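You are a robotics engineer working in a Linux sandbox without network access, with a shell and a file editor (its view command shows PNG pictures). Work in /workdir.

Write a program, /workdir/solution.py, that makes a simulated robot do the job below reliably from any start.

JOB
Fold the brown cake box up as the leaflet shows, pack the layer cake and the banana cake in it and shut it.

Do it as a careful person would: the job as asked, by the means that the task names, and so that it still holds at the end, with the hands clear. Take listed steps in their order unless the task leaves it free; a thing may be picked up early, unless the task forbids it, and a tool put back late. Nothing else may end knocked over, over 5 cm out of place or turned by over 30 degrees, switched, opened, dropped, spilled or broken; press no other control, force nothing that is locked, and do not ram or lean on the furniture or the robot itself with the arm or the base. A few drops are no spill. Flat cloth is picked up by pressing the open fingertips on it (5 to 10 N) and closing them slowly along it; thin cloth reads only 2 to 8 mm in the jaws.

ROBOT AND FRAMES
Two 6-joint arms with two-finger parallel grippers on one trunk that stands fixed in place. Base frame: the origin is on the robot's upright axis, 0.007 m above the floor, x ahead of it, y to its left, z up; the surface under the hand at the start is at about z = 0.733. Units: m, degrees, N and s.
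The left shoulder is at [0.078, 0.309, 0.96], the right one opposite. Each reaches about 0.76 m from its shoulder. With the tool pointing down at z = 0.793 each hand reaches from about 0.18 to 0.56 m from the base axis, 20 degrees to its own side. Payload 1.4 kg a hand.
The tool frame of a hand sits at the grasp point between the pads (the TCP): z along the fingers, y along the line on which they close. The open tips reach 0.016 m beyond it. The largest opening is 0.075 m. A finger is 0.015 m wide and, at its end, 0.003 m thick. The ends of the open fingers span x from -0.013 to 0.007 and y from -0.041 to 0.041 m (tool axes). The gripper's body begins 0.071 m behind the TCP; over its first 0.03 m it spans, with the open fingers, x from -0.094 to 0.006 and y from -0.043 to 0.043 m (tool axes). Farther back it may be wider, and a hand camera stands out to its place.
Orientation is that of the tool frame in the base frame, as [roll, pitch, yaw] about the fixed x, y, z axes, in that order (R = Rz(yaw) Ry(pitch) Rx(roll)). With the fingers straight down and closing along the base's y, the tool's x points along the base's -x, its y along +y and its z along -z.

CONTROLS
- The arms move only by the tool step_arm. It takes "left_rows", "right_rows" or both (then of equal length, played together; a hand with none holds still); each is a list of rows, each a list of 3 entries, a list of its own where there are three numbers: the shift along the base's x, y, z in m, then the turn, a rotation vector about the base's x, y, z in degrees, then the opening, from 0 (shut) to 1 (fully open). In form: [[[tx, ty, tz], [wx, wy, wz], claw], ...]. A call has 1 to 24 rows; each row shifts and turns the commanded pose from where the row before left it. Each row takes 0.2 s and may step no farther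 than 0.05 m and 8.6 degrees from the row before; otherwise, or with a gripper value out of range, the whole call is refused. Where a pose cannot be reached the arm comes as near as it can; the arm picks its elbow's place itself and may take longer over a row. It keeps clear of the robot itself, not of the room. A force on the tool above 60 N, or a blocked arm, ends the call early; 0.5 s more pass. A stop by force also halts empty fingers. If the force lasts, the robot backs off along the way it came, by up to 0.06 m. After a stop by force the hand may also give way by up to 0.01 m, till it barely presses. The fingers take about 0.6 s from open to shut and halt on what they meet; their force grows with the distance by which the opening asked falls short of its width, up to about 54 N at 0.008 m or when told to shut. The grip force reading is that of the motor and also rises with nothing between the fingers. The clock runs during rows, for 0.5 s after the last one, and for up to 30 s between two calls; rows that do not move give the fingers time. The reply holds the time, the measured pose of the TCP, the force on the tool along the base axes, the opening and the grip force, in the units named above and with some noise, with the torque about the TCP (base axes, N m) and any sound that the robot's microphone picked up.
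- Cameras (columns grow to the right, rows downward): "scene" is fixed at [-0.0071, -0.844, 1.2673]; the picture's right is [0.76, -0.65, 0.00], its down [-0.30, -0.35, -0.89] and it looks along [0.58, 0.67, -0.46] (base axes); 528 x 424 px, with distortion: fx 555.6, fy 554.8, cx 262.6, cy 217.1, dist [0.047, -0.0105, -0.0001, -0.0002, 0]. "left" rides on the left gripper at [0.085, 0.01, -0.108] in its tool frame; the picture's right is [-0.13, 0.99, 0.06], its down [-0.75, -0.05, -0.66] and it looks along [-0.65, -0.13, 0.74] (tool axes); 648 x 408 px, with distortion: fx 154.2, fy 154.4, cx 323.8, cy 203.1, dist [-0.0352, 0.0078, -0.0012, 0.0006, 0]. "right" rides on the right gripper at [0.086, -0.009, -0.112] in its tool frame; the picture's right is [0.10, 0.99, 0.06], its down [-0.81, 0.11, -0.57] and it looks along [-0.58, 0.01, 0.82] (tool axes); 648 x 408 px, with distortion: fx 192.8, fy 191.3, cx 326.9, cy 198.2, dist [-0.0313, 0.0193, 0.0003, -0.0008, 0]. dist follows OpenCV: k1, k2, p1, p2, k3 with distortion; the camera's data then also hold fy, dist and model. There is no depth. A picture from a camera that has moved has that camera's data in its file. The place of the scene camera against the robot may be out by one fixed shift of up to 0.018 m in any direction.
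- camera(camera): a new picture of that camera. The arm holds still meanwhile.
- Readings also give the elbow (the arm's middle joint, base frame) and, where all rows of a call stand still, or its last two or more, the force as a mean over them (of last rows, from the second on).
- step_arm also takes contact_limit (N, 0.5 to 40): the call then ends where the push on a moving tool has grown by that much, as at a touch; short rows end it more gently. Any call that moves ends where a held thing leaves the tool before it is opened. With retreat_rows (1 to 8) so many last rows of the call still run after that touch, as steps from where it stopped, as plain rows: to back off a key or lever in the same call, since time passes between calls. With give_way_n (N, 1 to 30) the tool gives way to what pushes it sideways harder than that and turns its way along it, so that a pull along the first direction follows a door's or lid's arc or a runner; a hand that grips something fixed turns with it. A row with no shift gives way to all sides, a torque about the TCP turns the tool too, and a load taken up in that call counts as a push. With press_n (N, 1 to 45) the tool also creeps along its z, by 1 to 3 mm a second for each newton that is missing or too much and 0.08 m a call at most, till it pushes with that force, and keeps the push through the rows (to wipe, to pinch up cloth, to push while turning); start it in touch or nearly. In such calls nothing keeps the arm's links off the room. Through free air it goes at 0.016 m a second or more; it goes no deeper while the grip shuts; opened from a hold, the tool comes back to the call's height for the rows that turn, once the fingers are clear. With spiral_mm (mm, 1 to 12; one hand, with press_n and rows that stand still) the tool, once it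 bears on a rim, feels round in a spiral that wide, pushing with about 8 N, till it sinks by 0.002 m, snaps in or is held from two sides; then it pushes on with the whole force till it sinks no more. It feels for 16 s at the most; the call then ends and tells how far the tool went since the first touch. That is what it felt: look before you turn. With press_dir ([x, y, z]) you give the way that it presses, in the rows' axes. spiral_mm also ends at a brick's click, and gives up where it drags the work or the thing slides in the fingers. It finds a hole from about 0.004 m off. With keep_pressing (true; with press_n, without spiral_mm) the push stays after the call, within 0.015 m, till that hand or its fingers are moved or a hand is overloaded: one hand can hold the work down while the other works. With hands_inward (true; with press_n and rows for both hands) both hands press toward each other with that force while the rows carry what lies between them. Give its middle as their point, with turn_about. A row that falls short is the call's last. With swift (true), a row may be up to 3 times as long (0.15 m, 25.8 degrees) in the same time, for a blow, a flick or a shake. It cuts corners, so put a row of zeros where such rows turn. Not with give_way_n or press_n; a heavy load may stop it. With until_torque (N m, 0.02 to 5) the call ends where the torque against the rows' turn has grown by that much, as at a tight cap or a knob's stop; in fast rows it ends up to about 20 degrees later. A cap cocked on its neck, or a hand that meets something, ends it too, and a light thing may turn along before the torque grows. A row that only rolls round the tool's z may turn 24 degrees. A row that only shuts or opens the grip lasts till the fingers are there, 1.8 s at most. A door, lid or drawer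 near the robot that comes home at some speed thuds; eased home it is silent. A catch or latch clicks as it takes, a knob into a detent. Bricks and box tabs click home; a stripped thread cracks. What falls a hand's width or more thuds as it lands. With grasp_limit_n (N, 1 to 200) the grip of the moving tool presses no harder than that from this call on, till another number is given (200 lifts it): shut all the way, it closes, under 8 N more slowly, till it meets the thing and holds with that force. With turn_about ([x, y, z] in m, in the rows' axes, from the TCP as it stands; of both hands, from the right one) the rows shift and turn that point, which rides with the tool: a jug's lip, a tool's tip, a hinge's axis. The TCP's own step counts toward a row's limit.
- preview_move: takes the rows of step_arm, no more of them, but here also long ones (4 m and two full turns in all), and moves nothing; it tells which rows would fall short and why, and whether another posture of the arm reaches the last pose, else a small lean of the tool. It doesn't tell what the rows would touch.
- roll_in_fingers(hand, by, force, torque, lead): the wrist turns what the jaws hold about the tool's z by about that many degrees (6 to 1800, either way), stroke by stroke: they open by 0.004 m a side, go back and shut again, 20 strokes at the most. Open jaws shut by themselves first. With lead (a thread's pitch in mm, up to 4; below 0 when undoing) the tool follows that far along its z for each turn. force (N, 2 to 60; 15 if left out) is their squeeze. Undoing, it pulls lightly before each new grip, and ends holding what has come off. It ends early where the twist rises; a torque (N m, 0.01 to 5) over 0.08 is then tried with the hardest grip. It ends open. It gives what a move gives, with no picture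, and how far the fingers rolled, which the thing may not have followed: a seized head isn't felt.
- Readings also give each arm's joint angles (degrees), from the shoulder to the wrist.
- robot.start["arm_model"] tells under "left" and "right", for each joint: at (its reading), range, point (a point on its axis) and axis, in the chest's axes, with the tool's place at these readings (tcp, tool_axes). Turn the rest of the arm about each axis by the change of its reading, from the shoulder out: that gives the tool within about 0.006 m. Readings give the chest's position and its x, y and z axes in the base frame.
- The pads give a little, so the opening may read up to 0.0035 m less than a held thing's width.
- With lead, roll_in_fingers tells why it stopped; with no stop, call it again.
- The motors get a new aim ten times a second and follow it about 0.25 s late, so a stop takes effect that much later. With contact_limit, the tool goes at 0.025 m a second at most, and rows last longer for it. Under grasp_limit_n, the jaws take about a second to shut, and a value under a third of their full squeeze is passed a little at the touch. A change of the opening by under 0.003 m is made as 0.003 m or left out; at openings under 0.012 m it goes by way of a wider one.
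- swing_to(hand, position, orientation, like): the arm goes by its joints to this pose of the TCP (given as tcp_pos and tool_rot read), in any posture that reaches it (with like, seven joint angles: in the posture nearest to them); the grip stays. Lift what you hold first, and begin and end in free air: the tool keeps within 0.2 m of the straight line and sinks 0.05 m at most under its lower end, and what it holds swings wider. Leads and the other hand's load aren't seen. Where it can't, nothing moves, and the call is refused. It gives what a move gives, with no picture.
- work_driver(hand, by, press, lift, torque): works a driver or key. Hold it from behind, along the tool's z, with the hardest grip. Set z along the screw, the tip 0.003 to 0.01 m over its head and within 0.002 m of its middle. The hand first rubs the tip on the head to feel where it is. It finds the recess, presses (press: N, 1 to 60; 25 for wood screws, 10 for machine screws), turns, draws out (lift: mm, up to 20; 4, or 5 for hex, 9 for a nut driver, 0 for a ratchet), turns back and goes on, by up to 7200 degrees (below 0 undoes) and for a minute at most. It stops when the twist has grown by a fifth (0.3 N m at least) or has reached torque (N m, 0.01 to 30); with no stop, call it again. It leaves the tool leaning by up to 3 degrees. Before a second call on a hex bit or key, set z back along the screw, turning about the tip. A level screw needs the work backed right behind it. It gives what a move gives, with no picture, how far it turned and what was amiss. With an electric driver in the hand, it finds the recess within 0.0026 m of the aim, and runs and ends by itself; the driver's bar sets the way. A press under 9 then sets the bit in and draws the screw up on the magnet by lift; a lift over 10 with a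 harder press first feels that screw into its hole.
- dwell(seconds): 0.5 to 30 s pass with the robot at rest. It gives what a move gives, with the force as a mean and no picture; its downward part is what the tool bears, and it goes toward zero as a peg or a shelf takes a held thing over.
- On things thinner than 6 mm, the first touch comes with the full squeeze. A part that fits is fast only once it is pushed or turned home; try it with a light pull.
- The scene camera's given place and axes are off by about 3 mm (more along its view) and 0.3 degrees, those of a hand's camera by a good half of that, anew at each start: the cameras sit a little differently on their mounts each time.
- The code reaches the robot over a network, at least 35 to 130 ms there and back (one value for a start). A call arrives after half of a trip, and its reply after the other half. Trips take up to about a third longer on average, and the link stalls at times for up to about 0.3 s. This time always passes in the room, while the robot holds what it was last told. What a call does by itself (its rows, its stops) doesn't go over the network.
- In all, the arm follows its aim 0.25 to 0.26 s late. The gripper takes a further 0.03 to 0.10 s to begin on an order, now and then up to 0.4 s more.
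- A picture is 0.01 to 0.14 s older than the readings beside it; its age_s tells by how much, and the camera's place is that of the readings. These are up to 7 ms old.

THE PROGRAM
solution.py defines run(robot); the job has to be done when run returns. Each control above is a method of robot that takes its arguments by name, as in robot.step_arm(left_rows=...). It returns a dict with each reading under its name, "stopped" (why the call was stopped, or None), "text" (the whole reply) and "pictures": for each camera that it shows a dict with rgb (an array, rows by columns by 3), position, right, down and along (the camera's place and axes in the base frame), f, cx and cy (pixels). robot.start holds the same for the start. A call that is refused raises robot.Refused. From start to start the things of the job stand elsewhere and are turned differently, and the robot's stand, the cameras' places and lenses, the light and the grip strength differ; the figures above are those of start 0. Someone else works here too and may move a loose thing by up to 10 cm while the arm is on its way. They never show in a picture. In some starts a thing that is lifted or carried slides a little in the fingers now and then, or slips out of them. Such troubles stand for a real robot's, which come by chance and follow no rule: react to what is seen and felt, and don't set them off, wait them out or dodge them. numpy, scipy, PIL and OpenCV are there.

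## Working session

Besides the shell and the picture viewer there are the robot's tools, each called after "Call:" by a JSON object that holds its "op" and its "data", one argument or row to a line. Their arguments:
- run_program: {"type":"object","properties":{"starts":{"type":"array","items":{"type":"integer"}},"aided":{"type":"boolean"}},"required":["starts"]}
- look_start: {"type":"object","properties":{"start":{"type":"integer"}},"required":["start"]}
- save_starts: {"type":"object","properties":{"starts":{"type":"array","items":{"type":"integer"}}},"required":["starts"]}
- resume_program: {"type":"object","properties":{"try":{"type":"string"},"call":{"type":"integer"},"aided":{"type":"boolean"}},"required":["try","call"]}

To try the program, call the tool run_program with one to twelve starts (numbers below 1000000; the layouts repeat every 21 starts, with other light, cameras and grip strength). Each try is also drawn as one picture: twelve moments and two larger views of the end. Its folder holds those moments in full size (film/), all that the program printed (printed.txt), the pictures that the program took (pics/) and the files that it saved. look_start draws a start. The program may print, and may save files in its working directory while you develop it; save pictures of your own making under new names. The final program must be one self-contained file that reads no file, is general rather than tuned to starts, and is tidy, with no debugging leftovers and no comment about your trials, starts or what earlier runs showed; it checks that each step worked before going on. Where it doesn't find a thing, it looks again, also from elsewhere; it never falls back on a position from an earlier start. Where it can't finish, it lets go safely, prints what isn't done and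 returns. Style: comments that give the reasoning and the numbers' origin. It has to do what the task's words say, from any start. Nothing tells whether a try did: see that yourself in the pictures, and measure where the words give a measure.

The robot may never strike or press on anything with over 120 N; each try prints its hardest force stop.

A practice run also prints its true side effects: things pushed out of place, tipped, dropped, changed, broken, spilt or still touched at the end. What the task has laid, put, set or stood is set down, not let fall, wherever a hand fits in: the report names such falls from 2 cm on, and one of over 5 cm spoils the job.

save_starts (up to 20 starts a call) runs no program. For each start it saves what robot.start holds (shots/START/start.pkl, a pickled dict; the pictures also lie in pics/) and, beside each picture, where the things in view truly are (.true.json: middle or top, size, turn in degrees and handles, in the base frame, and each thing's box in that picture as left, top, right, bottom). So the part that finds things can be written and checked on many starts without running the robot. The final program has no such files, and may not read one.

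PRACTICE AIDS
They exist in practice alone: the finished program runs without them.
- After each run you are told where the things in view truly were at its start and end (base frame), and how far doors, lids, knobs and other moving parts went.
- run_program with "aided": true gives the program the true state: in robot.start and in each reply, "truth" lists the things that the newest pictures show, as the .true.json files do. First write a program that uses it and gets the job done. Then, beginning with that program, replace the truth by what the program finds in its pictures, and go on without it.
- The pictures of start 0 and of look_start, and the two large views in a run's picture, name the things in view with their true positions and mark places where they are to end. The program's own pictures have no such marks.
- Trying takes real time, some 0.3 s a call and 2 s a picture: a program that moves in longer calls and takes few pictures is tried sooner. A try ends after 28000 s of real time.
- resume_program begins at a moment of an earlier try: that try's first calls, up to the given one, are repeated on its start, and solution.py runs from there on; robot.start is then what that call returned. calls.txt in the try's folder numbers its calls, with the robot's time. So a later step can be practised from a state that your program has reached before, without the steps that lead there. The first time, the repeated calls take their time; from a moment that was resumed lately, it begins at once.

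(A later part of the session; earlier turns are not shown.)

```bash
cd /workdir; cat src/e_rig.py
```

```text
# ---------------------------------------------------------------- moving

# The joints are springs, so a push is made by ordering a hand beyond its goal. All three figures come from comparing
# orders, readings and pictures under load.
STIFFNESS = np.array([80e3, 80e3, 80e3, 10e3, 10e3, 10e3])  # N mm a radian
FRICTION = np.array([0.06, 0.22, 0.1, 0.08, 0.1, 0.1])  # degrees by which a joint comes to rest behind its order
FLEX = 0.15  # the links give by this share of the joints' give, unseen by the motors
MOST_GIVE = 24  # degrees; from about 28 on, the robot takes a joint for blocked and backs off
CLEAR = 75  # travelling height of a hand's lowest point; the walls stand 55 high


class Upset(Failed):
    """A move was stopped or missed its hold. The step may be tried again after a new look."""


def tries(count, what):
    """Numbers the tries at something, and gives up after the last."""
    yield from range(count)
    raise Failed(what)


@contextmanager
def attempt(*hands):
    """Frees the hands if the moves within are upset."""
    try:
        yield
    except Upset:
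        for hand in hands:
            with suppress(Upset):
                hand.let_go()


class Hand:
    """One arm, steered by where its tool truly is and by the push that it should exert at its point of contact."""

    def __init__(self, rig, name):
        self.rig, self.name = rig, name
        self.command = self.goal = read_pose(name, rig.reply)
        self.gap, self.push, self.contact = JAWS, NONE, TIP
        self.ordered, self.lead = read_joints(name, rig.reply), np.zeros(6)

    @property
    def width(self):
        return 1000 * self.rig.reply[self.name + "_grip_width"]

    @property
    def squeeze(self):
        return self.rig.reply[self.name + "_grip_force"]

    @property
    def tool(self):
        q = read_joints(self.name, self.rig.reply)
        return self.rig.belief.correction(self.name, q, slack=-FLEX * self.give(q, self.push)) @ read_pose(self.name, self.rig.reply)

    @property
    def miss(self):
        return apply(self.goal, self.contact) - apply(self.tool, self.contact)

    def levers(self, q):
        """How far the point of contact moves for a radian of each joint."""
        T, points, axes = chain(self.name, q)
        return np.cross(axes, apply(T, self.contact) - points)

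    def give(self, q, push):
        return np.degrees(self.levers(q) @ push / STIFFNESS)

    def needed(self, limit):
        """The push that would take up most of what a loaded fingertip now misses its goal by."""
        J = self.levers(read_joints(self.name, self.rig.reply))
        push = self.push + 0.8 * np.linalg.solve(J.T @ (J / STIFFNESS[:, None]) + 0.7 * np.eye(3), self.miss)
        return push * min(1, limit / (norm(push) + 1e-9))

    def joints_for(self, T):
        q = solve(self.name, T)
        for _ in range(2):
            q = solve(self.name, inv(self.rig.belief.correction(self.name, q)) @ T)
        return q

    def room(self, *poses):
        return min(room(self.joints_for(T)) for T in poses)

    def way_round(self, poses_for):
        """The jaws are alike, so each grip can be made two ways round (1 or -1). Gives the one that suits the joints."""
        return max((1, -1), key=lambda way: self.room(*poses_for(way)))

    def order(self, T, push):
        q = self.joints_for(T)
        if (q != np.clip(q, LOW, HIGH)).any():  # at a joint's stop the tilt gives way, not the fingertip's place
            tilted = chain(self.name, np.clip(q, LOW, HIGH))[0][:3, :3]
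            q = solve(self.name, placed(tilted, apply(chain(self.name, q)[0], self.contact), self.contact))
        q = q + np.clip(self.give(q, push), -MOST_GIVE, MOST_GIVE)
        self.lead, self.ordered = np.clip(self.lead + 2 * (q - self.ordered), -FRICTION, FRICTION), q
        return chain(self.name, np.clip(q + self.lead, LOW, HIGH))[0]

    def rebase(self):
        """In free air, takes the measured pose for the ordered one, which cancels the arm's sag."""
        self.command = chain(self.name, solve(self.name, read_pose(self.name, self.rig.reply)) + self.lead)[0]

    def move(self, path=None, gap=None, push=None, speed=150, **options):
        """Goes through poses, openings and pushes. Each is a list of waypoints, one value, or None to keep it."""
        legs = max(len(value) if isinstance(value, list) else 1 for value in (path, gap, push))
        lists = [value if isinstance(value, list) else [now if value is None else value] * legs
                 for value, now in ((path, self.goal), (gap, self.gap), (push, self.push))]
        steps = []
        for T, opening, force in zip(*lists):
            rows = max(1, norm((T - self.goal)[:3, 3]) / (0.2 * speed), norm(force - self.push) / 2.5,
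                       norm(turn_between(self.goal, T)) / min(7.5, 0.08 * speed))
            steps += [(blend(self.goal, T, t), self.gap + t * (opening - self.gap), self.push + t * (force - self.push))
                      for t in np.linspace(0, 1, int(np.ceil(rows)) + 1)[1:]]
            self.goal, self.gap, self.push = T, opening, force
        self.play(steps, options)

    def rows_for(self, steps):
        """As many of the steps as fit in a call, as rows, and the step that each row belongs to."""
        rows, owners = [], []
        for i, (T, gap, push) in enumerate(steps):
            order = self.order(T, push)
            stride, turn = (order - self.command)[:3, 3], turn_between(self.command, order)
            parts = 1 + int(max(norm(stride) / 49, norm(turn) / 8.5))
            if len(rows) + parts > 24:
                break
            rows += [[(stride / parts / 1000).tolist(), (turn / parts).tolist(), float(np.clip(gap / JAWS, 0, 1))]] * parts
            owners += [i] * parts
            self.command = order
        return rows, owners

    def play(self, steps, options):
        while steps:
            rows, owners = self.rows_for(steps)
            self.rig.take(self.rig.robot.step_arm(**{self.name + "_rows": rows}, **options))
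            reply, done = self.rig.reply, owners[-1] + 1
            if reply["stopped"]:
                for hand in self.rig.hands:
                    hand.command = read_pose(hand.name, reply)
                if "left the tool" not in reply["stopped"]:
                    raise Upset(f"the {self.name} hand was stopped")
                # A card that turns in the jaws counts as having left them, which is harmless. But the stop drops
                # the orders of both hands, so the other one has to take up its push again.
                if self.rig.other(self).push.any():
                    self.rig.other(self).move()
                row = re.search(r"row (\d+)", reply["stopped"])
                done = owners[min(int(row[1]), len(owners)) - 1 if row else -1]
            short = re.search(r"short by ([\d.]+) m", reply["text"])
            if short and float(short[1]) > 0.015:
                raise Upset(f"the {self.name} hand fell short")
            steps = steps[done:]

    def settle(self, within=1.5):
        """Repeats the order till the hand, in free air, is where it should be."""
        for _ in range(3):
            if norm(self.miss) > within:
                self.rebase()
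                self.move()

    def lower(self, T):
        """Sinks to a pose in stages, each making up for the last one's miss. Gives whether nothing held it up."""
        start, stages = self.goal, 1 + int(norm((T - self.goal)[:3, 3]) / 12)
        for stage in range(stages):
            self.rebase()
            self.move(blend(start, T, (stage + 1) / stages), speed=35)
            if stage and self.miss[2] < -9:  # the first stage may only take up the joints' play
                return False
        return True

    def raised(self, T, height):
        """The pose lifted until the whole hand is at least so high above the table."""
        lowest = apply(T, np.vstack(hand_shapes(JAWS) + [CAMERA_LUMP]))[:, 2].min()
        return shift(0, 0, max(0, self.rig.belief.place[2] + height - lowest)) @ T

    def travel(self, T, gap=None, height=CLEAR):
        """Goes up, across and down, each in a call of its own so that no corner is cut."""
        if self.push.any():
            self.move(push=NONE)
        self.contact = TIP
        A, B = self.raised(self.goal, height), self.raised(T, height)
        if A[2, 3] > self.goal[2, 3] + 1:
            self.move(A)
        self.rebase()
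        # Across by the joints, so that the wrist turns the way that its stops allow.
        a, b = solve(self.name, A), solve(self.name, B)
        way = [self.raised(chain(self.name, q)[0], height) for q in np.linspace(a, b, int(np.abs(b - a).max() / 20) + 2)[1:-1]]
        self.move(way + [B], gap, speed=200)
        if B[2, 3] > T[2, 3]:
            self.settle(3)
            self.move(T, speed=120)

    def overlook(self, point, R, height=120):
        """Opens the hand above a point, or as near as the arm gets, so that its camera sees what lies around it."""
        T = pose(R, (*point[:2], self.rig.belief.place[2] + height))
        easy = unit((point - foot(self.name)) * (1, 1, 0)) * 330 + foot(self.name)
        poses = [shift(*(easy - point)[:2] * t, 0) @ T for t in np.linspace(0, 1, 21)]
        self.travel(next((P for P in poses if self.room(P) > 3), poses[-1]), JAWS)

    def facing(self, point, yaw=0, pitch=0, roll=0):
        """Tool axes with the fingers down and the camera looking along the arm toward a point, or turned from there."""
        return rot(EZ, bearing(*(point - foot(self.name))[:2])) @ rot(EY, pitch) @ rot(EX, roll) @ rot(EZ, yaw) @ DOWN

    def rest(self, height=CLEAR):
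        """Stands aside, with the camera turned toward the work."""
        side = SIDE[self.name]
        self.travel(pose(rot(EZ, -30 * side) @ DOWN, (320, 380 * side - 40, self.rig.belief.place[2] + 170)), JAWS, height)

    def let_go(self):
        """Drops all push, opens a little and draws the fingers back, from wherever the hand has got to."""
        self.goal, self.push = self.tool, NONE
        self.move(gap=min(JAWS, self.width + 14), grasp_limit_n=200)
        self.move(shift(0, 0, 15) @ self.goal @ shift(0, 0, -35), speed=80)


class Rig:
    """The robot, its latest readings and the belief about the scene."""

    def __init__(self, robot):
        self.robot, self.reply, self.belief, self.heard = robot, robot.start, Belief(), ""
        self.belief.place[2] = TABLE_Z
        self.cakes, self.views, self.slips = {}, [], 0
        self.traction = 10  # the pull that the pinned blank is trusted to bear without sliding
        self.hands = self.left, self.right = Hand(self, "left"), Hand(self, "right")

    def other(self, hand):
        return self.right if hand is self.left else self.left

    def take(self, reply):
        self.reply = reply
        self.heard += str(reply.get("heard") or "")

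    def dwell(self, seconds):
        self.take(self.robot.dwell(seconds=seconds))

    def view(self, name):
        return View(name, self.robot.camera(camera=name)["pictures"][name], self.reply)

    def at(self, fingers, closing, point, at=TIP):
        """The tool pose with its point `at` on a point of the box; the two directions are in the box's frame too."""
        return self.belief.box @ placed(aim(fingers, closing), np.asarray(point, float), at)

    def track(self, views):
        """Fits the box to pictures, the first of which must agree. Failing that, allows for its having been moved."""
        moved = self.belief
        for turn in range(3):
            if turn == 2:
                moved = Belief(self.belief.x, self.belief.cov)
                moved.place[:] = self.belief.jostled(50).fitted(views, WIDE)[0].place
            fit, shares = moved.jostled(10).fitted(views[:1] if turn == 1 else views)
            if shares[0] > FITS:
                self.belief = fit
                return True
        return False

    def look(self, hand, u=0, v=0, R=None, height=120):
        """Measures the box from above its point (u, v), or else from elsewhere. Gives the creases' angles."""
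        for du, dv, dz in ((0, 0, 0), (0, 0, 70), (-50, 60, 50), (30, -60, 30)):
            point = apply(self.belief.box, (u + du, v + dv, 0))
            with attempt(hand):
                hand.overlook(point, hand.facing(point) if R is None else R, height + dz)
            self.views = [self.view(hand.name), self.view("scene")]
            if self.track(self.views):
                return self.belief.folds
            R = None
        raise Failed("the box does not look as it should")
```

```bash
cd /workdir; cat src/a_geometry.py src/b_arms.py src/c_blank.py
```

```text
"""Folds the cake box, packs the layer cake and the banana cake in it and shuts it.

The blank is the measuring rod: fitting its outline to pictures gives the errors of the arms and cameras, and from
then on the box's place and the angle of every crease. Each step is planned from that state and checked against it.

Units are mm, degrees, N and s. The box's frame has its origin in the middle of the base's card, u pointing away from
the robot ("near" to "far"), v from the back wall to the front wall, and z up.
"""
import itertools
import re
from contextlib import contextmanager, suppress

import cv2
import numpy as np
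from scipy.spatial.transform import Rotation

EX, EY, EZ = np.eye(3)
NONE = np.zeros(3)


class Failed(Exception):
    """A step did not work, and the program has no further way of mending it."""


# ---------------------------------------------------------------- geometry

def sind(degrees):
    return np.sin(np.radians(degrees))


def cosd(degrees):
    return np.cos(np.radians(degrees))


def bearing(x, y):
    return np.degrees(np.arctan2(y, x))


def norm(v):
    return np.linalg.norm(v, axis=-1)


def unit(v):
    v = np.asarray(v, float)
    return v / (norm(v)[..., None] + 1e-12)


def rot(axis, degrees):
    return cv2.Rodrigues(unit(axis) * np.radians(degrees))[0]


def turn_between(A, B):
    """The rotation vector that takes pose A's axes to pose B's."""
    return np.degrees(Rotation.from_matrix(B[:3, :3] @ A[:3, :3].T).as_rotvec())


def pose(R, p=NONE):
    T = np.eye(4)
    T[:3, :3], T[:3, 3] = R, p
    return T


def shift(x, y, z):
    return pose(np.eye(3), (x, y, z))


def twist(x):
    """A small move from three shifts and three turns."""
    return pose(cv2.Rodrigues(np.radians(x[3:6]))[0], x[:3])


def lying(x, y, z, yaw):
    return pose(rot(EZ, yaw), (x, y, z))


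def inv(T):
    return pose(T[:3, :3].T, -T[:3, :3].T @ T[:3, 3])


def apply(T, points):
    return np.asarray(points, float) @ T[:3, :3].T + T[:3, 3]


def blend(A, B, t):
    w = turn_between(A, B)
    return pose(rot(w, t * norm(w)) @ A[:3, :3], A[:3, 3] + t * (B[:3, 3] - A[:3, 3]))


def corners(xs, ys, zs):
    return np.array([(x, y, z) for x in xs for y in ys for z in zs], float)


def climb(score, x, steps, finest):
    """Maximises a score by trying each number up and down, halving the steps down to `finest`."""
    x, steps, best = np.array(x, float), np.array(steps, float), score(x)
    for _ in range(40):
        before = best
        for i in np.flatnonzero(steps >= finest):
            for way in (1, -1):
                y = x.copy()
                y[i] += way * steps[i]
                if (value := score(y)) > best:
                    x, best = y, value
                    break
        if best == before:
            steps /= 2
    return x


# ---------------------------------------------------------------- the arms

# Link lengths and joint ranges are those of robot.start["arm_model"], the ranges less 2 degrees.
SIDE = {"left": 1, "right": -1}
SHOULDER_OUT, UPPER, FORE, FORE_UP, WRIST = 20, 264, 245, 60, 74
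TOOL = np.array([44, 0, 166.3])
LOW = np.array([-148.0, -88, 14, -88, -88, -118])
HIGH = np.array([148.0, 118, 175, 88, 88, 118])
TIP = np.array([0, 0, 16.0])  # the fingers' ends in the tool's frame
JAWS = 75.0
DOWN = np.diag([-1.0, 1, -1])


def foot(hand):
    return np.array([60.0, 300 * SIDE[hand], 960])


def read_joints(hand, reply):
    """The six real joints among the seven readings, with the mirroring of the right arm undone."""
    q, s = reply[hand + "_joint angles"], -SIDE[hand]
    return np.array([s * q[0], q[1], q[3], q[4], s * (q[5] - 90), s * q[6]])


def read_pose(hand, reply):
    R = Rotation.from_euler("xyz", reply[hand + "_tool_rot"], degrees=True).as_matrix()
    return pose(R, 1000 * np.array(reply[hand + "_tcp_pos"]))


def chain(hand, q):
    """The tool's pose, and a point and the direction of each joint's axis."""
    R1 = rot(EZ, q[0])
    R2 = R1 @ rot(EY, q[1])
    R3 = R2 @ rot(EY, q[2])
    R4 = R3 @ rot(EY, q[3])
    R5 = R4 @ rot(EX, q[4])
    R6 = R5 @ rot(EZ, q[5])
    p1 = foot(hand)
    p2 = p1 + R1[:, 0] * SHOULDER_OUT
    p3 = p2 + R2[:, 2] * UPPER
    p4 = p3 + R3[:, 2] * FORE - R3[:, 0] * FORE_UP
    p5 = p4 + R4[:, 2] * WRIST
    axes = np.array([EZ, R1[:, 1], R1[:, 1], R1[:, 1], R4[:, 0], R5[:, 2]])
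    return pose(R6, p5 + R6 @ TOOL), np.array([p1, p2, p3, p4, p5, p5]), axes


def solve(hand, T):
    """The joint angles for a tool pose, with the elbow up and the wrist unflipped."""
    R = T[:3, :3]
    w = T[:3, 3] - R @ TOOL - foot(hand)
    q1 = bearing(w[0], w[1])
    M = rot(EZ, -q1) @ R
    pitch = bearing(M[2, 2], M[0, 2]) % 360
    r = np.hypot(w[0], w[1]) - SHOULDER_OUT - WRIST * sind(pitch)
    z = w[2] - WRIST * cosd(pitch)
    fore = np.hypot(FORE, FORE_UP)
    bend = np.degrees(np.arccos(np.clip((r * r + z * z - UPPER ** 2 - fore ** 2) / (2 * UPPER * fore), -1, 1)))
    q2 = bearing(z, r) - bearing(UPPER + fore * cosd(bend), fore * sind(bend))
    q3 = bend + bearing(FORE, FORE_UP)
    return np.array([q1, q2, q3, pitch - q2 - q3, -np.degrees(np.arcsin(np.clip(M[1, 2], -1, 1))), bearing(M[1, 1], M[1, 0])])


def room(q):
    """Degrees left to the nearest joint stop. A nearly straight elbow counts as one: under 50 degrees, which is
    a room of 3, the hand can be 10 mm short of its reading."""
    return min((q - LOW).min(), (HIGH - q).min(), (q[2] - 25) / 9)


def aim(z, y):
    """Tool axes with the fingers along z, closing as nearly along y as that allows."""
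    z = unit(z)
    y = unit(y - np.dot(y, z) * z)
    return np.column_stack([np.cross(y, z), y, z])


def placed(R, point, at=TIP):
    """The tool pose that puts the tool's point `at` on `point`."""
    return pose(R, point - R @ at)


def fingertip(way, gap, up=0):
    """The inner face of one finger (way +1 or -1 along the tool's y), `up` from its end."""
    return TIP + (0, way * gap / 2, -up)


def hand_shapes(gap):
    """The gripper as convex lumps in the tool's frame: the task's figures, and the taper that the hand's camera shows."""
    finger = np.vstack([corners((-7, 6), (0, 3), [16]), corners([-45], (0, 10), [-28]), corners((-94, 7), (0, 20), (-52, -71))])
    fingers = [(finger + (0, gap / 2, 0)) * (1, way, 1) for way in (1, -1)]
    return fingers + [corners((-94, 8), (-45, 45), (-60, -90)), corners((-75, -13), (-30, 30), (-90, -200))]


CAMERA_LUMP = np.vstack([corners((72, 104), (-24, 24), (-100, -136)), corners([-20], (-6, 6), (-112, -128))])


def arm_shapes(hand, q):
    """The links as convex lumps in the base frame."""
    _, (_, shoulder, elbow, wrist, knuckle, _), axes = chain(hand, q)
    up = -FORE_UP * (rot(EZ, q[0]) @ rot(EY, q[1] + q[2]))[:, 0]
    ball = unit(corners(*[(-1, 0, 1)] * 3))
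    links = [(shoulder, elbow, 50), (elbow, elbow + up, 52), (elbow + up, wrist, 38), (wrist, knuckle, 58)]
    return [np.vstack([a + radius * ball, b + radius * ball]) for a, b, radius in links]


# ---------------------------------------------------------------- the blank

CARD = 3.0
# Where the creases lie on the blank, as measured on pictures of it.
HALF_U, HALF_V, WALL = 91.4, 81.5, 53.0
EAR_V, TOP_V, INNER_V, FLAP_V, WING_U = 78.3, 134.5, 141.3, -287.2, 87.0
LID_V = -TOP_V


def build_blank():
    """Each panel as (parent, a point of its crease, the crease's axis, outline), lying flat. Folding up is positive."""
    def both(*half):
        return [*half] + [(-u, v) for u, v in reversed(half)]
    panels = {
        "base": (None, (0, 0), EX, both((HALF_U, -HALF_V), (HALF_U, HALF_V))),
        "front": ("base", (0, HALF_V), EX, both((92.7, HALF_V), (92.7, TOP_V))),
        "top": ("front", (0, TOP_V), EX, both((89.3, TOP_V), (89.3, INNER_V))),
        "inner": ("top", (0, INNER_V), EX, both((89, INNER_V), (86.3, 193.2), (67.5, 193.2), (66, 196), (35.5, 196), (34, 193.2))),
        "back": ("base", (0, -HALF_V), -EX, both((92.7, LID_V), (92.7, -HALF_V))),
        "lid": ("back", (0, LID_V), -EX, both((WING_U, FLAP_V), (WING_U, LID_V))),
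        "flap": ("lid", (0, FLAP_V), -EX, both((71, -333), (83, FLAP_V))),
    }
    side = [(HALF_U, -EAR_V), (144.8, -EAR_V), (144.8, EAR_V), (HALF_U, EAR_V)]
    ear = [(95, EAR_V), (142.5, EAR_V), (142.5, 119), (133.3, 139.3), (95, 139.3)]
    wing = [(WING_U, -283), (132.2, -264.5), (132.2, -191.5), (120.5, -168.5), (105.5, -150.5), (WING_U, -139.7)]
    for s, end in ((-1, "near "), (1, "far ")):
        panels[end + "side"] = ("base", (s * HALF_U, 0), -s * EY, [(s * u, v) for u, v in side][::s])
        panels[end + "front ear"] = (end + "side", (0, EAR_V), EX, [(s * u, v) for u, v in ear][::s])
        panels[end + "back ear"] = (end + "side", (0, -EAR_V), -EX, [(s * u, -v) for u, v in ear][::-s])
        panels[end + "wing"] = ("lid", (s * WING_U, 0), -s * EY, [(s * u, v) for u, v in wing][::s])
    return {name: (parent, np.array([*at, 0]), axis, np.array([(u, v, 0) for u, v in outline]))
            for name, (parent, at, axis, outline) in panels.items()}


def edge_marks(outline, spacing=5):
    """Points along an anticlockwise outline, and the outward direction at each."""
    points, outward = [], []
    for a, b in zip(outline, np.roll(outline, -1, 0)):
        n = int(norm(b - a) / spacing)
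        points += [a + (b - a) * (i + 0.5) / n for i in range(n)]
        outward += [np.cross(unit(b - a), EZ)] * n
    return np.array(points), np.array(outward)


def finer(outline, spacing=30):
    """The outline with enough corners added to follow a wide lens's distortion."""
    return np.vstack([np.linspace(a, b, 1 + int(norm(b - a) / spacing), endpoint=False)
                      for a, b in zip(outline, np.roll(outline, -1, 0))])


PANELS = build_blank()
CREASES = list(PANELS)[1:]
MARKS = {name: edge_marks(panel[3]) for name, panel in PANELS.items()}
RIMS = {name: finer(panel[3]) for name, panel in PANELS.items()}


def panel_frames(angles):
    """For each panel, the move from its flat place to its folded one, in the box's frame."""
    frames = {"base": np.eye(4)}
    for name in CREASES:
        parent, at, axis, _ = PANELS[name]
        R = rot(axis, angles.get(name, 0.0))
        frames[name] = frames[parent] @ pose(R, at - R @ at)
    return frames


def outside(name, u, v, gap=0, **angles):
    """Where the blank's point (u, v) of a panel gets to when folded, taken `gap` off the box's outer face."""
    return apply(panel_frames(angles)[name], (u, v, -CARD / 2 - gap))
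```

```bash
cd /workdir; cat src/d_vision.py
```

```text
# ---------------------------------------------------------------- seeing the box

# Colours are log(red/green) and log(blue/green), counted from the grey table's, which takes out light and colour cast.
BROWN = np.array([0.14, -0.20])
# How far across the model's outline each round of a fit looks (px). An uncalibrated hand is off by up to 25 px.
NARROW, WIDE = (8, 6, 4, 3, 3), (25, 25, 16, 10, 6, 4, 3, 3)
# A picture's own slack in degrees a joint: small for the camera that the work goes by, larger for those that only help.
STEADY, LOOSE = 0.15, 0.4
TABLE_Z = 737.0  # about the task's figure; the fit finds the true height
FITS = 0.62  # the share of the outline that a fit must find; a wrong fit can match about half


def sample(image, px):
    px = px.astype(np.float32)
    return cv2.remap(image, px[..., 0], px[..., 1], cv2.INTER_LINEAR, borderMode=cv2.BORDER_REPLICATE)


def grow(mask, pixels):
    return cv2.dilate(mask, np.ones((2 * pixels + 1,) * 2, np.uint8))


def likeness(hue, colour):
    """0 to 1: whether a hue lies in the colour's direction from grey, and at least half as far. Shade deepens it."""
    along = hue @ colour / (colour @ colour)
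    across = hue @ (colour[1], -colour[0]) / (colour @ colour)
    return (np.clip(0.5 + (along - 0.55) / 0.3, 0, 1) / (1 + (across / (0.2 + 0.3 * np.abs(along))) ** 6)).astype(np.float32)


def far_off(ground):
    """Which of these places (x, y) lie in the room beyond the table."""
    return (np.abs(ground - (400, -180)) > (380, 580)).any(-1)


class View:
    """One picture, with its lens and the robot's readings at that moment."""

    def __init__(self, name, picture, reply):
        self.name, self.lens, self.reply = name, picture, reply
        self.q = {hand: read_joints(hand, reply) for hand in SIDE}
        U, _, V = np.linalg.svd(np.column_stack([picture["right"], picture["down"], picture["along"]]))
        self.read = pose(U @ V, 1000 * np.array(picture["position"]))
        self.rgb = cv2.GaussianBlur(np.asarray(picture["rgb"], np.float32), (0, 0), 0.7)
        self.shape, self.clipped = self.rgb.shape[:2], self.rgb[..., 0] > 248
        self.hue = np.log((self.rgb[..., [0, 2]] + 8) / (self.rgb[..., [1]] + 8))
        self.slack = np.zeros(6)
        self.clear = self.card = self.votes = None

    def project(self, P):
        """Pixels of points in the camera's frame."""
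        lens = self.lens
        z = np.maximum(P[..., 2], 2.0)
        x, y = P[..., 0] / z, P[..., 1] / z
        k1, k2, p1, p2, k3 = lens.get("dist", np.zeros(5))
        # The lens's polynomial holds only as far out as the picture's corners.
        r2 = np.minimum(x * x + y * y, 1.2 * (lens["cx"] ** 2 + lens["cy"] ** 2) / lens["f"] ** 2)
        g = 1 + r2 * (k1 + r2 * (k2 + r2 * k3)) + 2 * np.clip(p1 * y + p2 * x, -0.01, 0.01)
        return np.stack([lens["cx"] + lens["f"] * (x * g + p2 * r2), lens["cy"] + lens.get("fy", lens["f"]) * (y * g + p1 * r2)], -1)

    def shows(self, P):
        """Which points in the camera's frame are in the picture and not behind the robot."""
        return (norm(P[..., :2]) < 2.3 * (P[..., 2] - 10)) & (sample(self.clear, np.atleast_3d(self.project(P).T).T) > 0.99).reshape(P.shape[:-1])

    def paint(self, outlines, scale=1.0, convex=False):
        """The mask that these outlines, in the camera's frame, cover."""
        mask = np.zeros([int(n * scale) for n in self.shape], np.uint8)
        px = np.int32(16 * ((self.project(np.vstack(outlines)) + 0.5) * scale - 0.5))
        for part in np.split(px, np.cumsum([len(outline) for outline in outlines])[:-1]):
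            if len(part) > 2:
                cv2.fillPoly(mask, [cv2.convexHull(part) if convex else part], 1, shift=4)
        return mask

    def balance(self, region, percent=60):
        """Counts hues from the table's, taken as the least brown part of a region."""
        hue = self.hue[(region > 0) & (self.clear > 0) & ~self.clipped]
        if len(hue) > 50:
            warmth = hue[:, 0] - hue[:, 1]
            self.hue = self.hue - np.median(hue[warmth <= np.percentile(warmth, percent)], 0)
        # Where red is overexposed, blue alone has to tell brown from grey.
        red, blue = self.hue[self.clipped].T
        self.hue[self.clipped, 0] = np.maximum(red, blue * BROWN[0] / BROWN[1])

    def ground(self, camera):
        """Where each pixel's ray comes down to the table's height. The lens's distortion does not matter here."""
        rows, columns = np.indices(self.shape)
        rays = np.dstack([columns - self.lens["cx"], rows - self.lens["cy"], 0 * rows + self.lens["f"]]) @ camera[:3, :3].T
        return camera[:2, 3] + rays[..., :2] * (TABLE_Z - camera[2, 3]) / np.minimum(rays[..., 2:], -1e-3)

    def mark_card(self, region, ground):
        """Marks the card, learning its shade in this picture from the brown pixels of a region."""
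        hue = self.hue[(region > 0) & (self.clear > 0)]
        hue = hue[likeness(hue, 0.7 * BROWN) > 0.5]
        shade = np.median(hue, 0) if len(hue) > 200 else BROWN
        self.card = likeness(self.hue, shade * min(1, 0.27 / norm(shade)))
        # The blank may overhang the table's near edge (x from 250 to 390), and a brown floor is told by its own shade.
        floor = self.hue[(ground[..., 0] < 250) & ~far_off(ground) & (self.card * self.clear > 0.5) & (grow(region, 15) == 0)]
        if len(floor) > 500 and norm(apart := np.median(floor, 0) - shade) > 0.1:
            self.card *= np.clip(2.5 - 4 * (self.hue - shade) @ apart / (apart @ apart), ground[..., 0] > 390, 1)
        # Light from the card makes deep shadows brown. They cannot be told from its underside, so both are left out.
        light = self.rgb.sum(-1)
        gloom = np.uint8((self.card > 0.5) & (light < 0.4 * np.average(light, weights=self.card * region + 1e-9)))
        self.clear *= 1 - grow(cv2.morphologyEx(gloom, cv2.MORPH_OPEN, np.ones((4, 4))), 1)
        votes = np.minimum(2 * self.card - 1, ~far_off(ground))  # the room has brown things of its own
        self.votes = cv2.resize(votes * self.clear, (self.shape[1] // 2, self.shape[0] // 2), interpolation=cv2.INTER_AREA)


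class Belief:
    """A Kalman filter over the errors of the arms and cameras, the box's place and the angles of its creases.

    Each arm has six joint offsets, a move of its foot, a move of its camera and four sags that go with the posture.
    Each picture may besides be off by a little slack of its own, for what that model leaves out.
    """
    ARM = {"left": slice(0, 22), "right": slice(22, 44)}
    SCENE, PLACE, FOLDS = slice(44, 50), slice(50, 54), slice(54, 54 + len(CREASES))
    # The task's figures: joints of 2 to 6 degrees in all, camera mounts of 2 to 3 mm, a scene shift of up to 18 mm.
    SIGMA = np.array(2 * ([2, 2, 2, 2.5, 2.5, 2.5] + [5, 5, 5, 1, 1, 1] + [2, 2, 3.5, 0.2, 0.2, 0.2] + [0.5, 0.5, 0.7, 0.4])
                     + [10, 10, 10, 0.3, 0.3, 0.3] + [20, 20, 12, 3] + [0.01] * len(CREASES))

    def __init__(self, x=0 * SIGMA, cov=np.diag(SIGMA ** 2)):
        self.x, self.cov = x.copy(), cov.copy()

    @property
    def place(self):
        """The box's x, y, z and yaw."""
        return self.x[self.PLACE]

    @property
    def box(self):
        return lying(*self.place)

    @property
    def folds(self):
        return dict(zip(CREASES, self.x[self.FOLDS]))

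    def doubt(self, i, sigma):
        self.cov[i], self.cov[:, i] = 0, 0
        self.cov[i, i] = sigma ** 2

    def expect(self, crease, angle, sigma):
        """Tells the filter what a crease should now measure; an angle of None leaves it as it was."""
        i = self.FOLDS.start + CREASES.index(crease)
        self.x[i] = self.x[i] if angle is None else angle
        self.doubt(i, sigma)

    def jostled(self, sigma):
        """This belief, given that the box may have slid by about so much."""
        belief = Belief(self.x, self.cov)
        for i, s in ((0, sigma), (1, sigma), (3, sigma / 3)):
            belief.doubt(self.PLACE.start + i, s)
        return belief

    def freeze(self):
        """Ends the calibration, so that no later misfit can spoil it."""
        for i in (*range(self.PLACE.start), self.PLACE.start + 2):
            self.doubt(i, 1e-3)

    def correction(self, hand, q, x=None, slack=0.0):
        """The move from where the hand is read to where it is."""
        e = (self.x if x is None else x)[self.ARM[hand]]
        lean = sind([q[1], q[1] + q[2], q[1] + q[2] + q[3], q[4]])
        at = shift(*foot(hand))
        bent = chain(hand, q + e[:6] + np.r_[0, e[18:] * lean, 0] + slack)[0]
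        return at @ twist(e[6:12]) @ inv(at) @ bent @ inv(chain(hand, q)[0])

    def camera(self, view, x=None, slack=None):
        x = self.x if x is None else x
        slack = view.slack if slack is None else slack
        if view.name == "scene":
            return view.read @ twist(x[self.SCENE] + slack * [8, 8, 8, 0.3, 0.3, 0.3])
        return self.correction(view.name, view.q[view.name], x, slack) @ view.read @ twist(x[self.ARM[view.name]][12:18])

    def camera_slopes(self, view):
        """How points in the camera's frame shift and turn with each state and with the picture's slack."""
        n = len(self.x)
        part = self.ARM.get(view.name, self.SCENE)
        C, slopes = self.camera(view), np.zeros((6, n + 6))
        for i in [*range(part.start, part.stop), *range(n, n + 6)]:
            y = np.r_[self.x, view.slack]
            y[i] += 0.01
            D = inv(self.camera(view, y[:n], y[n:])) @ C
            slopes[:, i] = np.r_[D[:3, 3], D[2, 1], D[0, 2], D[1, 0]] / 0.01
        return slopes

    def frames(self, x):
        B = lying(*x[self.PLACE])
        return {name: B @ F for name, F in panel_frames(dict(zip(CREASES, x[self.FOLDS]))).items()}

    @staticmethod
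    def silhouette(view, T, frames, scale=1.0, faces=(0,)):
        return view.paint([apply(T @ frames[name], RIMS[name] + z * EZ) for name in PANELS for z in faces], scale)

    def mask_robot(self, view):
        T, lumps = inv(self.camera(view)), []
        for hand in SIDE:
            to_camera = T @ self.correction(hand, view.q[hand])
            shapes = hand_shapes(1000 * view.reply[hand + "_grip_width"]) + [CAMERA_LUMP] * (hand != view.name)
            lumps += [apply(to_camera @ read_pose(hand, view.reply), shape) for shape in shapes]
            if hand != view.name:
                lumps += [apply(to_camera, shape) for shape in arm_shapes(hand, view.q[hand])]
        hidden = view.paint([lump[lump[:, 2] > 25] for lump in lumps], convex=True)
        hidden[[0, -1]], hidden[:, [0, -1]] = 1, 1
        view.clear = np.float32(1 - grow(hidden, 3))

    def prepare(self, view):
        view.slack = np.zeros(6)
        self.mask_robot(view)
        box = self.silhouette(view, inv(self.camera(view)), self.frames(self.x))
        # No colour cast makes grey as red as a brown floor is. If glare hides the table near the box, its rest has to do.
        table = (1 - grow(box, 8)) * view.clear * (view.hue[..., 0] < 0.18) * ~view.clipped
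        ring, ground = table * grow(box, 40), view.ground(self.camera(view))
        view.balance(ring if ring.sum() > 1000 else table * ~far_off(ground))
        view.mark_card(box, ground)
        return view

    def search(self, views):
        """A rough fit: moves whatever is doubtful about the box until its silhouette covers the most card."""
        cameras = [inv(self.camera(view)) for view in views]
        sigma = np.sqrt(np.diag(self.cov))

        def score(x):
            frames = self.frames(x)
            votes = sum((view.votes * self.silhouette(view, T, frames, 0.5)).sum() for view, T in zip(views, cameras))
            return votes - 8 * (((x - self.x) / sigma) ** 2).sum()

        x, steps = self.x.copy(), np.where(sigma > 2.5, sigma, 0)
        steps[:self.PLACE.start], steps[self.PLACE.start + 2] = 0, 0
        unknown = self.FOLDS.start + np.flatnonzero(sigma[self.FOLDS] >= 15)
        steps[unknown] = 12
        for _ in range(1 + unknown.any()):  # two angles can look alike, so all are tried, and again with the box in place
            angles = [x[unknown], *itertools.product(*[range(0, 121, 6 * len(unknown)) for _ in unknown])]
            guesses = np.tile(x, (len(angles), 1))
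            guesses[:, unknown] = angles
            x = climb(score, max(guesses, key=score), steps, 0.8)
        return x

    def outline(self, view, T, frames):
        """The model's edge points that border on the background: panel, place, pixel and outward normal of each."""
        eye, parts = inv(T)[:3, 3], []
        for k, (name, F) in enumerate(frames.items()):
            P, out = apply(F, MARKS[name][0]), MARKS[name][1] @ F[:3, :3].T
            # A cut edge is bright enough to count as card only where it faces up; else the visible face's end shows.
            lit = (((eye - P) * out).sum(1) > 0) & (out[:, 2] > 0.3)
            face = np.sign((eye - P) @ F[:3, 2]) * np.where(lit, -1, 1)
            parts.append((np.full(len(P), k), P + np.outer(face * CARD / 2, F[:3, 2]), out, np.cross(F[:3, 2], out)))
        panel, P, out, along = (np.concatenate(part) for part in zip(*parts))
        px = view.project(apply(T, P))
        normal = unit(view.project(apply(T, P + along)) - px) @ [[0, -1], [1, 0]]
        spread = (normal * (view.project(apply(T, P + out)) - px)).sum(1)
        normal *= np.sign(spread)[:, None]
        beyond = px[:, None] + np.array([2.2, 3.5, 6])[:, None] * normal[:, None]
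        covered = sample(self.silhouette(view, T, frames, faces=(-CARD / 2, CARD / 2)), beyond).any(1)
        end_on = np.abs((unit(eye - P) * along).sum(1)) > 0.93
        keep = view.shows(apply(T, P)) & ~covered & ~end_on & (np.abs(spread) > 0.08)
        return panel[keep], P[keep], px[keep], normal[keep]

    def edges(self, view, slopes, x, reach):
        """Looks across the model's outline for the card's edge. Gives the misses (px), their slopes and the number sought."""
        C, frames = self.camera(view, x), self.frames(x)
        panel, P, px, normal = self.outline(view, inv(C), frames)
        if len(P) == 0:
            return np.zeros(0), np.zeros((0, len(x) + 6)), 0
        offsets = np.arange(-reach - 3, reach + 3.1, 0.5)
        lines = px[:, None] + offsets[:, None] * normal[:, None]
        card, colour = sample(view.card, lines), sample(view.rgb, lines)
        step = card[:, 1:-11] * (1 - card[:, 11:-1]) * sample(view.clear, lines)[:, 6:-6]
        contrast = norm(colour[:, 5:-7] - colour[:, 7:-5])
        i = np.arange(len(P))
        j = np.clip((step * contrast ** (0.3 if reach > 6 else 1)).argmax(1), 1, step.shape[1] - 2)
        a, b, c = contrast[i, j - 1], contrast[i, j], contrast[i, j + 1]
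        miss = offsets[6 + j] + 0.5 * np.clip(0.5 * (a - c) / np.minimum(a - 2 * b + c, -1e-3), -1, 1)

        seen = apply(inv(C), P)
        G = np.stack([((view.project(seen + 0.01 * e) - px) * normal).sum(1) / 0.01 for e in np.eye(3)], 1)
        J = np.hstack([G, np.cross(seen, G)]) @ slopes
        G = G @ C[:3, :3].T
        J[:, self.PLACE] = np.c_[G, np.radians(np.cross(P - x[self.PLACE][:3], G)[:, 2])]
        for k, name in enumerate(frames):
            while name != "base":
                parent, at, axis, _ = PANELS[name]
                lever = np.cross(frames[name][:3, :3] @ axis, P[panel == k] - apply(frames[name], at))
                J[panel == k, self.FOLDS.start + CREASES.index(name)] = np.radians((lever * G[panel == k]).sum(1))
                name = parent
        found = step[i, j] > 0.3
        # Against a brown floor or under tinted light, hue fails. That is no fault of the fit if some edge is there.
        sharp = (np.abs(offsets[6 + contrast.argmax(1)]) < 2) & (contrast.max(1) > 15)
        return miss[found], J[found], len(P) - np.maximum(0.8 * sharp, 0.5 * (card.min(1) > 0.3))[~found].sum()

    def fitted(self, views, reaches=NARROW):
        """The belief that these pictures lead to, and for each the share of the outline that was found in place."""
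        n, x = len(self.x), self.search([self.prepare(view) for view in views])
        slopes = [self.camera_slopes(view) for view in views]
        prior = np.diag(np.r_[np.zeros(n), np.repeat([STEADY] + [LOOSE] * (len(views) - 1), 6) ** -2.0])
        prior[:n, :n] = np.linalg.inv(self.cov)
        y = np.r_[x - self.x, np.zeros(6 * len(views))]
        for reach in reaches:
            misses, rows, sought = zip(*[self.edges(view, slope, x, reach) for view, slope in zip(views, slopes)])
            J = np.vstack([np.c_[row[:, :n], np.kron(own, row[:, n:])] for row, own in zip(rows, np.eye(len(views)))])
            r = np.concatenate(misses) + J @ y
            for turn in range(6):  # wrong edges are weighed down step by step
                weight = (1 + ((r - J @ y) / max(0.8, reach / (1.5 + turn))) ** 2) ** -2 / max(1.0, reach / 4) ** 2
                information = J.T @ (J * weight[:, None]) + prior
                y = np.linalg.solve(information, J.T @ (weight * r))
            x = self.x + y[:n]
            for view, slack in zip(views, y[n:].reshape(-1, 6)):
                view.slack = slack
        hits = np.split(np.abs(r - J @ y) < 1.8, np.cumsum([len(miss) for miss in misses])[:-1])
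        return Belief(x, np.linalg.inv(information)[:n, :n]), [hit.sum() / max(count, 50) for hit, count in zip(hits, sought)]


# The part of the table that the arms can reach, as a grid for views from above.
CELL = 5
GRID = np.mgrid[100:850:CELL, -750:650:CELL, 0:1][..., 0].transpose(1, 2, 0).astype(float)
TABLE_MIDDLE = finer(corners((380, 680), (-550, 330), [TABLE_Z])[[0, 1, 3, 2]])


def from_above(belief, view, image, z):
    """An image of the view laid onto the grid at height z, and where the view sees the grid."""
    P = apply(inv(belief.camera(view)), GRID + z * EZ)
    return sample(image, view.project(P)), view.shows(P)


def slide(votes, outlines, ring, allowed):
    """Slides and turns a flat shape over a map of votes. Gives the four best places, 60 or more apart, as (x, y, yaw)."""
    half, matches = int(max(norm(outline).max() for outline in outlines) / CELL) + ring + 1, []
    yaws = range(-180, 180, 4)
    for yaw in yaws:
        stencil = np.zeros((2 * half + 1,) * 2, np.uint8)
        for outline in outlines:
            cv2.fillPoly(stencil, [np.int32(16 * ((outline @ rot(EZ, yaw).T)[:, 1::-1] / CELL + half))], 1, shift=4)
        kernel = np.float32(2.0 * stencil - grow(stencil, ring)) / stencil.sum()
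        matches.append(cv2.filter2D(np.float32(votes), -1, kernel, borderType=cv2.BORDER_CONSTANT))
    for _ in range(4):
        turn, i, j = np.unravel_index(np.where(allowed, matches, -np.inf).argmax(), np.shape(matches))
        allowed = allowed & (norm(GRID - GRID[i, j]) > 60)
        yield *GRID[i, j, :2], yaws[turn]


def find_blank(views):
    """A rough first belief, from pictures of the flat blank; None if no two cameras agree on it."""
    votes, belief = 0, Belief()
    for view in views:
        belief.mask_robot(view)
        region = view.paint([apply(inv(belief.camera(view)), TABLE_MIDDLE)])
        view.balance(region, 35)
        view.mark_card(region, view.ground(belief.camera(view)))
        card, seen = from_above(belief, view, view.card, TABLE_Z)
        votes = votes + (2 * card - 1) * seen * (2 if view.name == "scene" else 1)
    best, most = None, 1.4
    for x, y, yaw in slide(votes, list(RIMS.values()), 5, (np.abs(GRID[..., :2] - (480, -50)) < (170, 420)).all(-1)):
        belief, total = Belief(), 0
        belief.place[:] = x, y, TABLE_Z, yaw
        for view in views:
            fit, (share,) = belief.fitted([view], WIDE)
            if share > FITS:
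                belief, total = fit, total + share
        if total > most:
            best, most = Belief(belief.x), total
    return best


# ---------------------------------------------------------------- seeing the cakes

CAKES = ("layer cake", "banana cake")
CAKE_SIZE = np.array([124, 46, 31.5])  # of both, as measured on pictures; the fit allows for some percent more or less


class Cake:
    """A cake as a block that lies at x, y, z (its underside) and yaw."""

    def __init__(self, name, x, y, z, yaw, percent=100):
        self.name, self.numbers = name, np.array([x, y, z, yaw, percent], float)
        self.frame, self.size = lying(x, y, z, yaw), CAKE_SIZE * percent / 100

    def moved(self, frame):
        return Cake(self.name, *frame[:3, 3], bearing(*frame[:2, 0]), self.numbers[4])

    def rim(self, level=1, margin=0):
        """Its outline in the base frame, at the underside (0) or the top (1)."""
        x, y = self.size[:2] / 2 + margin
        return apply(self.frame, finer(corners((-x, x), (-y, y), [level * self.size[2]])[[0, 1, 3, 2]]))

    def patch(self, view, T, margin=0, boxed=False):
        """The pixels by which it is known: its top, and the banana cake's brown sides too unless they are seen against card."""
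        levels = (0.9, 1) if boxed or self.name == "layer cake" else (0.1, 1)
        return view.paint([apply(T, np.vstack([self.rim(level, margin) for level in levels]))], convex=True)


def crust(view):
    """How much redder than card each pixel is."""
    return cv2.GaussianBlur(np.float32(view.hue @ (1, -BROWN[0] / BROWN[1])), (0, 0), 1)


def mottled_patch(view):
    """The banana cake against card: its crust is redder and its slices are yellower. In deep shadow, hue is mere noise."""
    light, usable = view.rgb.sum(-1), view.clear * (1 - grow(np.uint8(view.hue[..., 0] < -0.12), 2))
    unlike = np.abs(crust(view) - np.median(np.r_[crust(view)[usable > 0], 0]))
    unlike *= np.minimum(1, light / np.average(light, weights=usable + 1e-9)) * usable
    mask = cv2.morphologyEx(np.uint8(unlike > max(0.045, 0.3 * unlike.max())), cv2.MORPH_OPEN, np.ones((2, 2)))
    blobs = cv2.findContours(cv2.morphologyEx(mask, cv2.MORPH_CLOSE, np.ones((5, 5))), cv2.RETR_EXTERNAL, cv2.CHAIN_APPROX_SIMPLE)[0]
    parts = [blob for blob in blobs if cv2.contourArea(blob) >= 0.15 * max(map(cv2.contourArea, blobs))]
    return cv2.fillPoly(0 * mask, [cv2.convexHull(np.vstack(parts))], 1) if parts else mask


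def cake_votes(name, view, boxed=False):
    """1 where a pixel has the cake's colour, -1 where it has the ground's. The line is drawn at a quarter of its depth of hue."""
    if boxed and name == "banana cake":
        return np.float32((2.0 * mottled_patch(view) - 1) * view.clear)
    red, blue = view.hue[..., 0], view.hue[..., 1]
    fade = np.interp(view.rgb[..., 1], (130, 230), (1, 0.3))  # the share of its hue that a glossy top keeps in glare
    green, brown = np.minimum(-red - 0.08 * fade, -red - blue - 0.2 * fade), np.minimum(red - blue - 0.06 - 0.14 * fade, red)
    return np.float32(np.clip((green if name == "layer cake" else brown) / (0.04 * fade), -1, 1) * view.clear)


def fit_cake(belief, views, cake, steps=(10, 10, 0, 8, 3), boxed=False):
    """The cake moved to where the pictures show it, and how well it stands out there (up to 1)."""
    cameras, votes, clear = [inv(belief.camera(view)) for view in views], [], []
    for view, T in zip(views, cameras):
        belief.mask_robot(view)
        mouth = view.paint([apply(T @ belief.box, 0.92 * RIMS["base"] + WALL * EZ)])
        view.clear *= mouth if boxed else 1 - grow(belief.silhouette(view, T, belief.frames(belief.x)), 2)
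        view.balance(mouth if boxed else cake.patch(view, T, 50) - cake.patch(view, T, 15), 100)
        clear.append(view.clear * (view.rgb[..., 1] < 240))  # full glare is white on cake and table alike
        votes.append(cake_votes(cake.name, view, boxed) * clear[-1])

    def total(images, numbers, margin=0):
        patches = [Cake(cake.name, *numbers).patch(view, T, margin, boxed) for view, T in zip(views, cameras)]
        return sum(image[patch > 0].sum() for image, patch in zip(images, patches))

    found = climb(lambda numbers: total(votes, numbers) * (1 - ((numbers[4] - 100) / 30) ** 2), cake.numbers, steps, 0.4)
    inside = total(votes, found) / max(total(clear, found), 150)
    around = (total(votes, found, 12) - total(votes, found)) / max(total(clear, found, 12) - total(clear, found), 100)
    cake = Cake(cake.name, *found)
    if cake.name == "banana cake" and inside > 0:  # with its slices it is mottled, unlike a drawn box or a brown floor
        tones = np.concatenate([crust(view)[cake.patch(view, T, 0, boxed) * view.clear > 0] for view, T in zip(views, cameras)])
        inside = min(inside, np.ptp(np.percentile(tones, (20, 90))) / 0.11)
    return cake, min(inside, -around)


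def find_cake(belief, views, name):
    """The likeliest place of a cake on the table, and how sure that is: up to 0.8, if the pictures show all of it."""
    table, votes, voters = belief.place[2] - CARD / 2, 0, 1
    for view in views:
        T = inv(belief.camera(view))
        belief.mask_robot(view)
        view.clear *= 1 - grow(belief.silhouette(view, T, belief.frames(belief.x)), 2)
        view.balance(view.paint([apply(T, TABLE_MIDDLE)]), 100)
        vote, seen = from_above(belief, view, cake_votes(name, view), table + CAKE_SIZE[2])
        votes, voters = votes + vote * seen, voters + seen
    places = slide(votes / voters, [Cake(name, 0, 0, 0, 0).rim()], 3, (np.abs(GRID[..., :2] - (530, 100)) < (230, 500)).all(-1))
    cake, quality = max((fit_cake(belief, views, Cake(name, x, y, table, yaw)) for x, y, yaw in places), key=lambda fit: fit[1])
    shown = np.any([view.shows(apply(inv(belief.camera(view)), cake.rim())) for view in views], 0)
    return cake, min(quality, shown.mean() - 0.2)
```

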